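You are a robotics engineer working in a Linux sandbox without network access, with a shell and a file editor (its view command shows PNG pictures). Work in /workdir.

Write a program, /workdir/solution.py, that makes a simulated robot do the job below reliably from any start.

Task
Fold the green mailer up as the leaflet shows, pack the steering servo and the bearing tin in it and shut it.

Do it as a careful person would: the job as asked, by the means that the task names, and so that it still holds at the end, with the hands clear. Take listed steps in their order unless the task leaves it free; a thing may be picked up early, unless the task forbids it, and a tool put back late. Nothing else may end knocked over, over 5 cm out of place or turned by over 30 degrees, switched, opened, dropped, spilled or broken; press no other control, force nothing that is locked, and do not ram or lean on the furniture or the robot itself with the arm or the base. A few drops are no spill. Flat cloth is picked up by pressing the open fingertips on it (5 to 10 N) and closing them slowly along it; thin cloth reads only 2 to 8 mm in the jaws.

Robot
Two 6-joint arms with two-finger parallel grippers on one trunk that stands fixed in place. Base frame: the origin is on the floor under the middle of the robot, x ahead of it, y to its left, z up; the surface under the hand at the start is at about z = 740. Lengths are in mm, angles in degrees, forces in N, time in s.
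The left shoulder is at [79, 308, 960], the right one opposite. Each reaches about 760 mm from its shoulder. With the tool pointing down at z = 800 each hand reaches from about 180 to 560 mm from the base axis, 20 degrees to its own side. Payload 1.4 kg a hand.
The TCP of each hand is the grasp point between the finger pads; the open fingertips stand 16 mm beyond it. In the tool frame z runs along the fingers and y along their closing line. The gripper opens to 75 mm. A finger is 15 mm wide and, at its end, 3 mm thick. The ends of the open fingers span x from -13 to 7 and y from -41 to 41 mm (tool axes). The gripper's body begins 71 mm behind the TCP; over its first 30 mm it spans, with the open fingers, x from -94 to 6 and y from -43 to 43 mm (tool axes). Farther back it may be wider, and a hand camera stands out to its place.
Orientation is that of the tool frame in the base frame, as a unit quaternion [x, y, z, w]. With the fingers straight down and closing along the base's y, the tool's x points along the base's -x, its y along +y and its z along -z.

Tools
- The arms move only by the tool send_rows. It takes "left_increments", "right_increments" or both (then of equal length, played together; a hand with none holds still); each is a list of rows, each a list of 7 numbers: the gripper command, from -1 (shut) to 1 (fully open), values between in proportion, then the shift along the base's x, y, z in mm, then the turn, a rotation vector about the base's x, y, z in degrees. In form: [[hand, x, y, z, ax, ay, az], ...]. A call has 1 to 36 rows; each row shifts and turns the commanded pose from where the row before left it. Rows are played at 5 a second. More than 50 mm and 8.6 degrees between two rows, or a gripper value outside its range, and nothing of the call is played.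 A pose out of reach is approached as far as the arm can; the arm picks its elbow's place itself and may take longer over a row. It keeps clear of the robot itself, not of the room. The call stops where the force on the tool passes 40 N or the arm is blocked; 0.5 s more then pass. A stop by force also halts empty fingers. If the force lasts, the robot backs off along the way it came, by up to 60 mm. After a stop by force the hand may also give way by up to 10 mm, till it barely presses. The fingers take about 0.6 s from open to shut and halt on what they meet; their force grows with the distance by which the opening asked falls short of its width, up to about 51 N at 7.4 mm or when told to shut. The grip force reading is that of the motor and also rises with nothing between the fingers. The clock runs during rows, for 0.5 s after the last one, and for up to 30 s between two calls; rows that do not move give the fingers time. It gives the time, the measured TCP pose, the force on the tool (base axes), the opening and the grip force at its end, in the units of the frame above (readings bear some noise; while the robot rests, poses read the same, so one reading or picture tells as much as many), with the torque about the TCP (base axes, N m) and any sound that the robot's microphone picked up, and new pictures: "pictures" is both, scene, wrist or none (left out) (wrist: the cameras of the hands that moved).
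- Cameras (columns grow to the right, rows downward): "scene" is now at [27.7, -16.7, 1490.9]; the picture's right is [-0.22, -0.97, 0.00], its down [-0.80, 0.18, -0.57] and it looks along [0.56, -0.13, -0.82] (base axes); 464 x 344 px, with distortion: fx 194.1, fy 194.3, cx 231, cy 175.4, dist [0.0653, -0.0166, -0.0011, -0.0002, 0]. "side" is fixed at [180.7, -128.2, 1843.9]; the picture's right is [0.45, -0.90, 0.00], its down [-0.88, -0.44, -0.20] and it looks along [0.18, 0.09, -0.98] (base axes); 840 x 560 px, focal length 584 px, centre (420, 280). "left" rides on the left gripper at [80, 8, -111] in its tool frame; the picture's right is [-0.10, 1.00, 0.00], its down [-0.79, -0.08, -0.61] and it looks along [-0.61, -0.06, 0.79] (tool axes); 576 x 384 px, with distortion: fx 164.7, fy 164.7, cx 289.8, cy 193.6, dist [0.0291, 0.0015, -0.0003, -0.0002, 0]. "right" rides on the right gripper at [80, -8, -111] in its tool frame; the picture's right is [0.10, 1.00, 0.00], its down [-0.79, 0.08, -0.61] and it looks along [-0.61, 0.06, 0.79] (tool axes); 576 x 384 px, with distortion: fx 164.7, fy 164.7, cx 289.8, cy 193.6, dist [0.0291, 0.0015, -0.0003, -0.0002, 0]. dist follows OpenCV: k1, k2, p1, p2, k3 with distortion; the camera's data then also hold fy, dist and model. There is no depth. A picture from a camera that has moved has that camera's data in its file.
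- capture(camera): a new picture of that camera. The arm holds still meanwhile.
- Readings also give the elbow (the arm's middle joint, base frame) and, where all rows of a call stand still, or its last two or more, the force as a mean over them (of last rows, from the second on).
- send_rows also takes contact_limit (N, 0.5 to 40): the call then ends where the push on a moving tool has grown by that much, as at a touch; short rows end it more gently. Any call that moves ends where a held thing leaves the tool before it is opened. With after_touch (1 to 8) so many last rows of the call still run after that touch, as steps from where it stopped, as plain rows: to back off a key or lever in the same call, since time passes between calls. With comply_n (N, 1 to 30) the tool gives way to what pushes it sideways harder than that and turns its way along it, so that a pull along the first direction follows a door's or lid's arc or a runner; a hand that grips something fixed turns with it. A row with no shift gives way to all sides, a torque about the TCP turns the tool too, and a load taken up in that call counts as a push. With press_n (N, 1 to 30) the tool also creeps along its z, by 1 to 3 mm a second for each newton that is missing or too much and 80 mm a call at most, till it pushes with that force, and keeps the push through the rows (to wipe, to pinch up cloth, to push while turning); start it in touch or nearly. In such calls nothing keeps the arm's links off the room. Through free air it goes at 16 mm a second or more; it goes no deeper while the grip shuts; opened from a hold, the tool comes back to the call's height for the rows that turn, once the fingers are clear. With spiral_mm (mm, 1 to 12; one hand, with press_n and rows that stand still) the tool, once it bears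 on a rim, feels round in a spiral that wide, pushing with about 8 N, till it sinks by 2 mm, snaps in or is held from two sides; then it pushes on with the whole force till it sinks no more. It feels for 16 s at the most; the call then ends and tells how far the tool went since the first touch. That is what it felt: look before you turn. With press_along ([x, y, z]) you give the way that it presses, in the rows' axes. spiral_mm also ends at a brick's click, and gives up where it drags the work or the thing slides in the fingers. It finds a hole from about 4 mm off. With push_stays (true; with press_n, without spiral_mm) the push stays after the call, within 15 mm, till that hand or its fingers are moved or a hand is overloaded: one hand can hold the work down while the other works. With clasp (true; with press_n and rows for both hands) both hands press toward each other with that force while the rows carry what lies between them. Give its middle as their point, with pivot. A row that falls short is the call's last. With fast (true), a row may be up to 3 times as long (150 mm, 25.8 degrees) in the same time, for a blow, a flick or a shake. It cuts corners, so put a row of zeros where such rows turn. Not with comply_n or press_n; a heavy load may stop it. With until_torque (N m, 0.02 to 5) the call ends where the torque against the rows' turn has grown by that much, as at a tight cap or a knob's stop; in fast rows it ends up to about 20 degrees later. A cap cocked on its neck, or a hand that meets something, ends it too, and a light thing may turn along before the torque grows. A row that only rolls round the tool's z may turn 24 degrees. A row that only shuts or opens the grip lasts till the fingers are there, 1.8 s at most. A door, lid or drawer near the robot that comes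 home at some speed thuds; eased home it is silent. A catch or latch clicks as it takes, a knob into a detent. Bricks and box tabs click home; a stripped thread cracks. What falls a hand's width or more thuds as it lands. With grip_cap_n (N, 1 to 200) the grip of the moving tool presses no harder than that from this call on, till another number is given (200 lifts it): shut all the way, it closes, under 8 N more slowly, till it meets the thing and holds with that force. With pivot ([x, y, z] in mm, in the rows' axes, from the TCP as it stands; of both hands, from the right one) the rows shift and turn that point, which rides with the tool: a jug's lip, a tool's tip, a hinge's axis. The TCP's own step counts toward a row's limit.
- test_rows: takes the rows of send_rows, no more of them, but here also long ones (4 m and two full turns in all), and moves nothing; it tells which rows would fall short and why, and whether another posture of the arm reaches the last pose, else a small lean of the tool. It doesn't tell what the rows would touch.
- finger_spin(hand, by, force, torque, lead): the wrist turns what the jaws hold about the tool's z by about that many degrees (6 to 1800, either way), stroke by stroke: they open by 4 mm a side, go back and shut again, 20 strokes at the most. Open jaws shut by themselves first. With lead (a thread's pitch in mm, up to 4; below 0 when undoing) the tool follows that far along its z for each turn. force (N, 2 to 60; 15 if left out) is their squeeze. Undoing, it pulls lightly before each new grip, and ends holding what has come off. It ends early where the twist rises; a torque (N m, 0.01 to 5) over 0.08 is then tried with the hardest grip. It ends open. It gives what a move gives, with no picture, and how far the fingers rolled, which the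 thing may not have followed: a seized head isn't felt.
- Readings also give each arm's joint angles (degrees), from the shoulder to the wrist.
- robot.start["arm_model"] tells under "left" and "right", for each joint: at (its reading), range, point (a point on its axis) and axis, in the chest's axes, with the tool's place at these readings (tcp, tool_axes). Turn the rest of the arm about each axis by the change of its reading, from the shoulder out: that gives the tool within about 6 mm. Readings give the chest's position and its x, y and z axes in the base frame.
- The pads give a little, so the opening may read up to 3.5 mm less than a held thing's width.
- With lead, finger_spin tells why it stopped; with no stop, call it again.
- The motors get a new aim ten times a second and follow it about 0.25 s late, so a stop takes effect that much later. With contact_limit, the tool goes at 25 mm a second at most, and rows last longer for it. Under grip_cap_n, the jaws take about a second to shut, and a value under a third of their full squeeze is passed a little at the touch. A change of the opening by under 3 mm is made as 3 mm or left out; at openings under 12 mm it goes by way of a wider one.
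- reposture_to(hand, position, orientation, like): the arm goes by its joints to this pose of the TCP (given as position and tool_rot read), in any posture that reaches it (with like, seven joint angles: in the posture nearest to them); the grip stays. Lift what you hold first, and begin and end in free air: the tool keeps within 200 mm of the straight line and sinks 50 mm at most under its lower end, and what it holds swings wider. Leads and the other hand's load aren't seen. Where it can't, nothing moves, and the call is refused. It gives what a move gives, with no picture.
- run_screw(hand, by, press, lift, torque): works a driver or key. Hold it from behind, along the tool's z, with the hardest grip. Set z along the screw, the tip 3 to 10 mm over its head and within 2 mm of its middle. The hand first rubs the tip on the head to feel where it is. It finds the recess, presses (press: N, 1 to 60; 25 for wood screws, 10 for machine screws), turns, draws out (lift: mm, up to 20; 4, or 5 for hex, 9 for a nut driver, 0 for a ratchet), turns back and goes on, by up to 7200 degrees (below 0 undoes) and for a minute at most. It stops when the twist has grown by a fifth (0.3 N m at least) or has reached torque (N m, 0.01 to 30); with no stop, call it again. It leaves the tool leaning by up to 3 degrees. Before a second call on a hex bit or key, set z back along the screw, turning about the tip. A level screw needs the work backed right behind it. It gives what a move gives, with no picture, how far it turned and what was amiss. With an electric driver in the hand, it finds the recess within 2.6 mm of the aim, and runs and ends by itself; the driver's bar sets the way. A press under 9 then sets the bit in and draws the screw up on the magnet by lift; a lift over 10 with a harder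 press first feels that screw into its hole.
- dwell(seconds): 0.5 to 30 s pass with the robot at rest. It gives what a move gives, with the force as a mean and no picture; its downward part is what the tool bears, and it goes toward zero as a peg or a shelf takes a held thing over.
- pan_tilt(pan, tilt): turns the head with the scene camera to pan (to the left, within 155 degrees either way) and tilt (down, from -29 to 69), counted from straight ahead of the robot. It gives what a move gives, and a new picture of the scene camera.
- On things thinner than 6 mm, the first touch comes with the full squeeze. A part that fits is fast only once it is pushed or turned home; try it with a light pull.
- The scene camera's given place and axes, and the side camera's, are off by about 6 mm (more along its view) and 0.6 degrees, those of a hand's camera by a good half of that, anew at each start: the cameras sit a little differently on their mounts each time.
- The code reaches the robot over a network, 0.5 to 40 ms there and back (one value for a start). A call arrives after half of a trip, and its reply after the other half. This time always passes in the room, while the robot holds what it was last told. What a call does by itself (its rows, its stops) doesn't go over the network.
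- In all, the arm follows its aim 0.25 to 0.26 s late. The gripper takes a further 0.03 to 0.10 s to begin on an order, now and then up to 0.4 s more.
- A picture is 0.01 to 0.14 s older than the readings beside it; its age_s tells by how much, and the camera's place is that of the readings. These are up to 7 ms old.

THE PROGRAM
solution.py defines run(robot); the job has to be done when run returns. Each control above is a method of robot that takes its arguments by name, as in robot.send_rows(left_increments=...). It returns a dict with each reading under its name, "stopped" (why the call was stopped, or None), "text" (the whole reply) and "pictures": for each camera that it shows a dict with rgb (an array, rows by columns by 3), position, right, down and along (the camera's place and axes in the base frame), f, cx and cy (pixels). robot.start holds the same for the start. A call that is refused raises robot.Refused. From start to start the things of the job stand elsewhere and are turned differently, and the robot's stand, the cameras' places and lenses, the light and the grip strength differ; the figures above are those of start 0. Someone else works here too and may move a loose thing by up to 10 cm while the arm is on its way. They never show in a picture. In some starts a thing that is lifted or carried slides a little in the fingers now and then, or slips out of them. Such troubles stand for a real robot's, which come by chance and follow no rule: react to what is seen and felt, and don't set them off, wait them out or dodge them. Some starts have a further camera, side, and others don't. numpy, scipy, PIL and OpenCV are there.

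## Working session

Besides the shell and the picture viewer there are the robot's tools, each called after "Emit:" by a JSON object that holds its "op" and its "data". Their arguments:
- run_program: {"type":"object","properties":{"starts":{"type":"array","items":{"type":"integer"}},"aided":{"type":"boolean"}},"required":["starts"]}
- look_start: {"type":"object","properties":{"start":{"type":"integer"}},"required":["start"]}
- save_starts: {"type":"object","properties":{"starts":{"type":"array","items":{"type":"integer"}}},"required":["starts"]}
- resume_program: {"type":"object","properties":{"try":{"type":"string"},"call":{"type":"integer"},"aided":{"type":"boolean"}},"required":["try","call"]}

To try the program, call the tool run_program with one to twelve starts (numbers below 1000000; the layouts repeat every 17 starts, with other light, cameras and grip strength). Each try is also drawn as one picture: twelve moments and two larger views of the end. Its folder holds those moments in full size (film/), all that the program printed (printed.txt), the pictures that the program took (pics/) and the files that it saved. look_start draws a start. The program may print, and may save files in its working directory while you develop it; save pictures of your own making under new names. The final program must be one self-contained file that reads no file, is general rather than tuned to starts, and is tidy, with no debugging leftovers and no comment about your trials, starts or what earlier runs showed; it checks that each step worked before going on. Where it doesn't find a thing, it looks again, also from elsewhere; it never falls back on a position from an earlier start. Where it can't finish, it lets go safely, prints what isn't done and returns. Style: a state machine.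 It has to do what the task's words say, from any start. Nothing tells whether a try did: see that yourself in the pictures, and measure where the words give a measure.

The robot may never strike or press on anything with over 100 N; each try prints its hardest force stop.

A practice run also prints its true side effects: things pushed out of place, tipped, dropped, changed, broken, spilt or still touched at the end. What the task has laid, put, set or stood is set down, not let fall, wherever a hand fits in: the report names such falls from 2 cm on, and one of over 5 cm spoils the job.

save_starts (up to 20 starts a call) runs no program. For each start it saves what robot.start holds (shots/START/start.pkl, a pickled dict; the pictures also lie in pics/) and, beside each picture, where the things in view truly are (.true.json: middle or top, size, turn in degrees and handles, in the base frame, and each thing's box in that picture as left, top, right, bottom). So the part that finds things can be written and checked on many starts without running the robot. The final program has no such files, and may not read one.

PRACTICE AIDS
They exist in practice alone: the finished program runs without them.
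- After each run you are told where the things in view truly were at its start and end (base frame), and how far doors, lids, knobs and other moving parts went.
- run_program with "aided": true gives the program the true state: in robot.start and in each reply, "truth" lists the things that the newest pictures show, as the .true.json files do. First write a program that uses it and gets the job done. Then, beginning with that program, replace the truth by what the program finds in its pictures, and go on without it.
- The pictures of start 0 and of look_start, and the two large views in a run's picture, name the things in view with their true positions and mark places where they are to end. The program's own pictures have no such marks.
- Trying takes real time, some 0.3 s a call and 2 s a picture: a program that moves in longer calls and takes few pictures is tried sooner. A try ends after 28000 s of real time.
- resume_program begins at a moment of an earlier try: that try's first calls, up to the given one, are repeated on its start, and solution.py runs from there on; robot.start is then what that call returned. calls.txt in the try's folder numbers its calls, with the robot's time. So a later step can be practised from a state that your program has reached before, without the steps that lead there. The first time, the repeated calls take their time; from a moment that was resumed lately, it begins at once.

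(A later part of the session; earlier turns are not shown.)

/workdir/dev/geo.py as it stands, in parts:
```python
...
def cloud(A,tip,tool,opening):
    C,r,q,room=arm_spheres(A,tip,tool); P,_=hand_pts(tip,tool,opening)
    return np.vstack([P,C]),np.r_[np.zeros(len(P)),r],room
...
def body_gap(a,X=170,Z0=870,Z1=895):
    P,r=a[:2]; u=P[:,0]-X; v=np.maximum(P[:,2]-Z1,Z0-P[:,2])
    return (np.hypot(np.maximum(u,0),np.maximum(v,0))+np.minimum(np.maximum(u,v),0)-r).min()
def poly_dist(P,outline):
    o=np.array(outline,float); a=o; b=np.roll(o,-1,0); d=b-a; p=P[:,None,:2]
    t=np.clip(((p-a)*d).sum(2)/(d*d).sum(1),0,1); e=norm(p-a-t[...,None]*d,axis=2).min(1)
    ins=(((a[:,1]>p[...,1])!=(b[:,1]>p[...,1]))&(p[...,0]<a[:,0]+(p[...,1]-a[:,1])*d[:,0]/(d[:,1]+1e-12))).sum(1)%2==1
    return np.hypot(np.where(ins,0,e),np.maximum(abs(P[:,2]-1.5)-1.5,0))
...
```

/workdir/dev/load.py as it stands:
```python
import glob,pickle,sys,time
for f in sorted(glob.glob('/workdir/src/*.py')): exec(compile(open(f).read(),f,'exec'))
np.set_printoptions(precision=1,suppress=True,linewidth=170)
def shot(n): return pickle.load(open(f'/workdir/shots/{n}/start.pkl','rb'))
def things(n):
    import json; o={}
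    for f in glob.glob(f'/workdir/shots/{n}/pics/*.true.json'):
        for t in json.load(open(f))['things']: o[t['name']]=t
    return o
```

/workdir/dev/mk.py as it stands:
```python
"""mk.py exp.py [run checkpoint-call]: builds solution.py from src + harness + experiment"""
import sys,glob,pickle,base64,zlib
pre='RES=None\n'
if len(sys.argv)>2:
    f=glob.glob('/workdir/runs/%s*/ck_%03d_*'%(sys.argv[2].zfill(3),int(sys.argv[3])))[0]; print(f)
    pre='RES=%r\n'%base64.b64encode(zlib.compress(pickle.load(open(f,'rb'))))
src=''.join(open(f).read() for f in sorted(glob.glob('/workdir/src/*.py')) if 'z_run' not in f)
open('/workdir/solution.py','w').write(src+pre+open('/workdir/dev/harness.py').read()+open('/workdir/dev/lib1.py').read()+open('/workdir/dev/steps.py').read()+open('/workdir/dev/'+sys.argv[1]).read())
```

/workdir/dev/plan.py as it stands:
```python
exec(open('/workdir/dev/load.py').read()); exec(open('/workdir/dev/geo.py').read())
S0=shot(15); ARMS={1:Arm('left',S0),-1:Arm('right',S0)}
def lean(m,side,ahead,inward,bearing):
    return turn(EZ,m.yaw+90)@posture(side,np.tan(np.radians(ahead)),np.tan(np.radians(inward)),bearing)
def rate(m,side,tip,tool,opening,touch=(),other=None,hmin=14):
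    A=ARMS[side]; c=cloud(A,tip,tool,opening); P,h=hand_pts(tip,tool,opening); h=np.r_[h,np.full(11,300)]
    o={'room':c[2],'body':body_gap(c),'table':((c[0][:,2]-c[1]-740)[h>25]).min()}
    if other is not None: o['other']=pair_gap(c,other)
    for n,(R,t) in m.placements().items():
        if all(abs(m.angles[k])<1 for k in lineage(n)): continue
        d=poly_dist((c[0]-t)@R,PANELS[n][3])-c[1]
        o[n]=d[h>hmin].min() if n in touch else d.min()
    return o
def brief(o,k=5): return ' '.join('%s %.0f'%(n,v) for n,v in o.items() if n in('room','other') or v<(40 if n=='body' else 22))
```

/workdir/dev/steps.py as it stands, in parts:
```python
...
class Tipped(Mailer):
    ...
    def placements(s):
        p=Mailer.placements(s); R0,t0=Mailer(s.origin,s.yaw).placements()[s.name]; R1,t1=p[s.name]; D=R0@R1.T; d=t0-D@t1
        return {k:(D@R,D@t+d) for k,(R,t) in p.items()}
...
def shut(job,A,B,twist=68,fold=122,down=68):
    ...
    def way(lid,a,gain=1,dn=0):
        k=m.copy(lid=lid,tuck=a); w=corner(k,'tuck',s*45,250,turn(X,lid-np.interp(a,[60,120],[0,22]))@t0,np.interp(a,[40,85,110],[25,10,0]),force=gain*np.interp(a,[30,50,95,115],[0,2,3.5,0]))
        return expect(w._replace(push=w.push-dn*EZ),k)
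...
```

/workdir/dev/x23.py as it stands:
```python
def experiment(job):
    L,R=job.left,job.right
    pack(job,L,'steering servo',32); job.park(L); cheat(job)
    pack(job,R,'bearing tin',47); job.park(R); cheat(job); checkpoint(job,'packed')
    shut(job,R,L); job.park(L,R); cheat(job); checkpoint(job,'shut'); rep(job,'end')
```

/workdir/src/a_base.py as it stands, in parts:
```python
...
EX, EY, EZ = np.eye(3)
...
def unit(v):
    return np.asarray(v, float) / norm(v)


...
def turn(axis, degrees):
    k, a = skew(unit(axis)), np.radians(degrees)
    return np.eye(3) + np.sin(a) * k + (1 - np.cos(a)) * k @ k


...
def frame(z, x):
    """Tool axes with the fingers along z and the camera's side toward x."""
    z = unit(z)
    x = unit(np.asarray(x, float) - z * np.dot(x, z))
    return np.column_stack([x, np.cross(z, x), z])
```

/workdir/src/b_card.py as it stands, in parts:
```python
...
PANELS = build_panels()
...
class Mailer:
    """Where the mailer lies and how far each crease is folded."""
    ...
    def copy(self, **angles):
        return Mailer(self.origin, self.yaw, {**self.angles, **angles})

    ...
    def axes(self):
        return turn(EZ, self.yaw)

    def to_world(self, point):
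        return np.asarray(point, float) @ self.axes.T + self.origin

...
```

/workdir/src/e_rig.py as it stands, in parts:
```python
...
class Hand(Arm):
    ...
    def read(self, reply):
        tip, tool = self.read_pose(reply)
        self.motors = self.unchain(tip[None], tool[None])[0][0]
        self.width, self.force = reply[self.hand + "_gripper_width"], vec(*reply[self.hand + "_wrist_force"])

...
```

```bash
cd /workdir && sed -i 's/np.interp(a,\[60,120\],\[0,22\]))@t0/np.interp(a,[60,120],[0,22])-LAG*lid\/68)@t0/; s/^LEAN=66/LEAN=58;LAG=0/' dev/steps.py && for v in "58;LAG=8" "52;LAG=0" "52;LAG=8" "58;LAG=14"; do sed -i "s/^LEAN=.*/LEAN=$v/" dev/steps.py; python3 dev/mk.py x23.py 46 423 >/dev/null; echo $v; python3 dev/dry.py -q | grep -v pack | tail -n +7| cut -c1-150; done
```

```text
58;LAG=8
   shut>soft:1025 n11 L.front 5@0; R.lid 4@6; R.wingR 6@6
   shut:1070 n12 L.front 5@0; R.lid 5@0; R.wingR 7@0; pair 38@1
   shut>soft:1025 n12 R.lid 5@0; R.tuck 8@9; R.wingR 7@0
   shut>soft:1025 n11 R.front 7@8; R.lid 6@0; R.tuck 7@8; R.wingR 8@0
   shut:1077 n13 R.front 7@0; R.lid 0@9; R.tuck 6@9; R.wingR 1@9
   shut>soft:1025 n11 R.front 5@1; R.outerR 7@3; R.topR 7@3
52;LAG=0
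   shut>soft:1025 n11 L.front 5@0; R.lid 5@6; R.tuck 8@5; R.wingR 7@6
   shut:1070 n12 L.front 5@0; R.lid 6@0; pair 38@1
   shut>soft:1025 n12 R.lid 6@3
   shut>soft:1025 n11 R.body 24@8; R.front 7@8; R.lid 6@0
   shut:1077 n13 R.front 7@0; R.lid 0@10; R.tuck 0@9; R.wingR 0@9
   shut>soft:1025 n11 R.J3 4@7; R.body 24@0; R.front 6@1; R.lid 8@0
52;LAG=8
   shut>soft:1025 n11 L.front 5@0; R.lid 5@6; R.tuck 8@5; R.wingR 7@6
   shut:1070 n12 L.front 5@0; R.lid 6@0; pair 38@1
   shut>soft:1025 n12 R.lid 6@0
   shut>soft:1025 n11 R.lid 7@0; R.tuck 8@8
   shut:1077 n13 R.lid 0@9; R.tuck 6@9; R.wingR 0@9
   shut>soft:1025 n11 R.front 8@2
58;LAG=14
   shut>soft:1025 n11 L.front 5@0; R.lid 4@6; R.wingR 6@6
   shut:1070 n12 L.front 5@0; R.lid 5@0; R.wingR 7@0; pair 38@1
   shut>soft:1025 n12 R.lid 5@0; R.tuck 7@9; R.wingR 7@0
   shut>soft:1025 n11 R.lid 7@0; R.tuck 6@8
   shut:1077 n13 R.lid 0@9; R.tuck 6@0; R.wingR 2@9
   shut>soft:1025 n11 R.front 6@2; R.tuck 8@0
```

```bash
cd /workdir && sed -i "s/^LEAN=.*/LEAN=53;LAG=9/" dev/steps.py; python3 dev/mk.py x23.py 46 423
```

```text
/workdir/runs/046_start15/ck_423_wingL.pkl
```

Emit:
{"op": "resume_program", "data": {"try": "046_start15", "call": 423, "aided": true}}

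```text
start 15: the program ran to its end; ended at 807 s after 12 calls; force stops 0; side effects: px servo is still touched; px mailer flap is still touched; picture: runs/047_start15/film.png
truly, at the start (base frame, mm): green mailer middle [364.0, -44.0, 741.0], turned -73.0 degrees; steering servo middle [481.0, 223.0, 750.0], turned -75.0 degrees; green mailer inside top [367.0, -43.0, 743.0], turned -73.0 degrees; bearing tin middle [467.0, -410.0, 748.0], turned -74.0 degrees; green mailer left outer wall middle [328.0, 71.0, 741.0], turned to -0.0 degrees (shut 90.0, open 0.0); green mailer left wall top middle [318.0, 102.0, 741.0], turned to 0.0 degrees (shut 90.0, open 0.0); green mailer left inner wall middle [308.0, 133.0, 741.0], turned to 0.0 degrees (shut 90.0, open 0.0); green mailer left back ear middle [409.0, 86.0, 741.0], turned to 0.0 degrees (shut 90.0, open 0.0); green mailer left front ear middle [252.0, 37.0, 741.0], turned to -0.0 degrees (shut 90.0, open 0.0); green mailer back wall middle [443.0, -19.0, 741.0], turned to -0.0 degrees (shut 90.0, open 0.0); green mailer front wall middle [284.0, -69.0, 741.0], turned to 0.0 degrees (shut 90.0, open 0.0); green mailer left lid wing middle [492.0, 102.0, 741.0], turned to 0.0 degrees (shut 90.0, open 0.0); green mailer lid middle [521.0, 5.0, 741.0], turned to -0.0 degrees (shut 90.0, open 0.0); green mailer right outer wall middle [400.0, -159.0, 741.0], turned to -0.0 degrees (shut 90.0, open 0.0); green mailer right back ear middle [475.0, -126.0, 741.0], turned to 0.0 degrees (shut 90.0, open 0.0); green mailer right front ear middle [318.0, -175.0, 741.0], turned to -0.0 degrees (shut 90.0, open 0.0)
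truly, at the end (base frame, mm): green mailer middle [400.0, -12.0, 750.0], turned -91.0 degrees; steering servo middle [426.0, 1.0, 788.0], turned 90.0 degrees; green mailer inside top [405.0, -12.0, 751.0], turned -91.0 degrees; bearing tin middle [467.0, -410.0, 748.0], turned -74.0 degrees; green mailer back wall middle [457.0, -14.0, 774.0], turned to 89.8 degrees (shut 90.0, open 0.0); green mailer left inner wall middle [405.0, 71.0, 783.0], turned to 98.5 degrees (shut 90.0, open 0.0); green mailer lid middle [461.0, -16.0, 855.0], turned to 6.0 degrees (shut 90.0, open 0.0); green mailer left wall top middle [408.0, 74.0, 811.0], turned to 80.7 degrees (shut 90.0, open 0.0); green mailer left back ear middle [435.0, 74.0, 777.0], turned to 89.5 degrees (shut 90.0, open 0.0); green mailer front wall middle [349.0, -12.0, 784.0], turned to 89.5 degrees (shut 90.0, open 0.0); green mailer left outer wall middle [405.0, 78.0, 782.0], turned to 89.6 degrees (shut 90.0, open 0.0); green mailer left lid wing middle [441.0, 64.0, 858.0], turned to 88.0 degrees (shut 90.0, open 0.0); green mailer left front ear middle [375.0, 75.0, 783.0], turned to 89.5 degrees (shut 90.0, open 0.0); green mailer right inner wall middle [402.0, -97.0, 778.0], turned to 99.5 degrees (shut 90.0, open 0.0); green mailer right wall top middle [405.0, -101.0, 806.0], turned to 79.7 degrees (shut 90.0, open 0.0); green mailer right outer wall middle [401.0, -104.0, 777.0], turned to 89.6 degrees (shut 90.0, open 0.0)
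truly, parts that move: green mailer left outer wall turns from 90 (shut) to 0 (open) degrees: -0 at the start, -0 to 90.4 on the way, 89.6 at the end; green mailer left wall top turns from 90 (shut) to 0 (open) degrees: 0 at the start, -0.2 to 99.2 on the way, 80.7 at the end; green mailer left inner wall turns from 90 (shut) to 0 (open) degrees: 0 at the start, -0.3 to 109 on the way, 98.5 at the end; green mailer left back ear turns from 90 (shut) to 0 (open) degrees: 0 at the start, 0 to 90 on the way, 89.5 at the end; green mailer left front ear turns from 90 (shut) to 0 (open) degrees: -0 at the start, -0 to 90 on the way, 89.5 at the end; green mailer back wall turns from 90 (shut) to 0 (open) degrees: -0 at the start, -0 to 90.3 on the way, 89.8 at the end; green mailer front wall turns from 90 (shut) to 0 (open) degrees: 0 at the start, 0 to 89.5 on the way, 89.5 at the end; green mailer left lid wing turns from 90 (shut) to 0 (open) degrees: 0 at the start, 0 to 147.5 on the way, 88 at the end
431 got  L(-292,26,2) e(-1,-1,-1) r(0,0,-0) F(0,-1,2) w31 | Louter=90 Ltop=81 Linner=98 Lbackear=90 Lfrontear=90 back=90 front=90 Llidwing=88 lid=2 Router=90 Rbackear=90 Rfrontear=90 Rinner=100 Rtop=80 Rlidwing=86 M(400,-11,741) -91 t0
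Traceback (most recent call last):
  File "solution.py", line 734, in run
    experiment(job)
    ~~~~~~~~~~^^^^^
  File "solution.py", line 1095, in experiment
    pack(job,L,'steering servo',32); job.park(L); cheat(job)
    ~~~~^^^^^^^^^^^^^^^^^^^^^^^^^^^
  File "solution.py", line 1089, in pack
    rig.move({h:[Way(p+90*EZ),Way(m.to_world([s*90,-110,100]),tp),Way(m.to_world([s*32,-15,95])),Way(q+60*EZ),Way(q+15*EZ),Way(rows=1)]}); rig.settle([h]); rep(job,'over',h)
                                                                                                                                           ~~~~~~~~~~^^^^^
  File "solution.py", line 579, in settle
    self.move({hand: [Way(rows=2)] for hand in off})
    ~~~~~~~~~^^^^^^^^^^^^^^^^^^^^^^^^^^^^^^^^^^^^^^^
  File "solution.py", line 568, in move
    self.take(self.robot.send_rows(**parts, **options))
    ~~~~~~~~~^^^^^^^^^^^^^^^^^^^^^^^^^^^^^^^^^^^^^^^^^^
  File "solution.py", line 555, in take
    raise Trouble(reply["stopped"] or short[0])
<run_path>.Trouble: stopped in row 2 (left hand): the arm was blocked (forearm on something outside); the commanded pose is now the measured one
```

```bash
cd /workdir
cat > tmp/s1.py <<'E'
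exec(open('/workdir/dev/plan.py').read()); from itertools import product
exec(open('/workdir/dev/orient.py').read().split("GRID=")[0].split("from scipy")[0].split('\n',2)[2]) if 0 else None
def pose_of(side,out,back,roll):
    z=unit([side*np.tan(np.radians(out)),np.tan(np.radians(back)),-1]); sw=np.cross(-EZ,z); Rw=turn(sw,np.degrees(np.arccos(-z[2]))) if norm(sw)>1e-6 else np.eye(3)
    return Rw@frame(-EZ,turn(EZ,-side*roll)@-EY)
BOX=dict(front=89.5,back=90,lid=3,**{k+s:90 for k in('outer','top','inner','front_ear','back_ear') for s in'RL'})
for wing in(0,88):
  m=Mailer([400,0,740],-90).copy(**BOX,wingR=wing,wingL=wing); pl=m.placements(); res=[]
  for x0,y0,out,back,roll in product((24,32),(0,8),(-10,0,10,20,30),(0,10,15,20,30,35,40),(-20,0,20,40,70,90,100)):
    T=m.axes@pose_of(-1,out,back,roll)
    if abs(T[2,1])>.27: continue
    tip=m.to_world([x0,y0,7]); c=cloud(ARMS[-1],tip,T,55); r=c[1]+8*(c[1]>0)
    d=min((poly_dist((c[0]-t)@R,PANELS[n][3])-r).min() for n,(R,t) in pl.items() if n!='base')
    res.append((round(min(d,c[2],body_gap(c)/2),1),x0,y0,out,back,roll,round(abs(T[2,1]),2)))
  print(wing,sorted(res)[::-1][:9])
E
time python3 tmp/s1.py | sed 's/np.float64//g'
```

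```text
0 [((7.2), 24, 8, 0, 40, 0, (0.0)), ((7.1), 24, 0, 0, 35, 0, (0.0)), ((5.5), 24, 8, 0, 35, 0, (0.0)), ((5.1), 32, 0, -10, 35, 0, (0.14)), ((5.1), 24, 0, -10, 35, 0, (0.14)), ((4.1), 24, 0, 0, 30, 0, (0.0)), ((3.7), 32, 8, -10, 40, 0, (0.13)), ((3.7), 24, 8, -10, 40, 0, (0.13)), ((3.2), 32, 8, -10, 35, 0, (0.14))]
88 [((6.1), 24, 8, 0, 40, 0, (0.0)), ((6.1), 24, 0, 0, 35, 0, (0.0)), ((5.5), 24, 8, 0, 35, 0, (0.0)), ((5.1), 32, 0, -10, 35, 0, (0.14)), ((5.1), 24, 0, -10, 35, 0, (0.14)), ((4.1), 24, 0, 0, 30, 0, (0.0)), ((3.7), 32, 8, -10, 40, 0, (0.13)), ((3.7), 24, 8, -10, 40, 0, (0.13)), ((3.2), 32, 8, -10, 35, 0, (0.14))]
real	0m11.147s
user	0m11.150s
sys	0m0.104s
```

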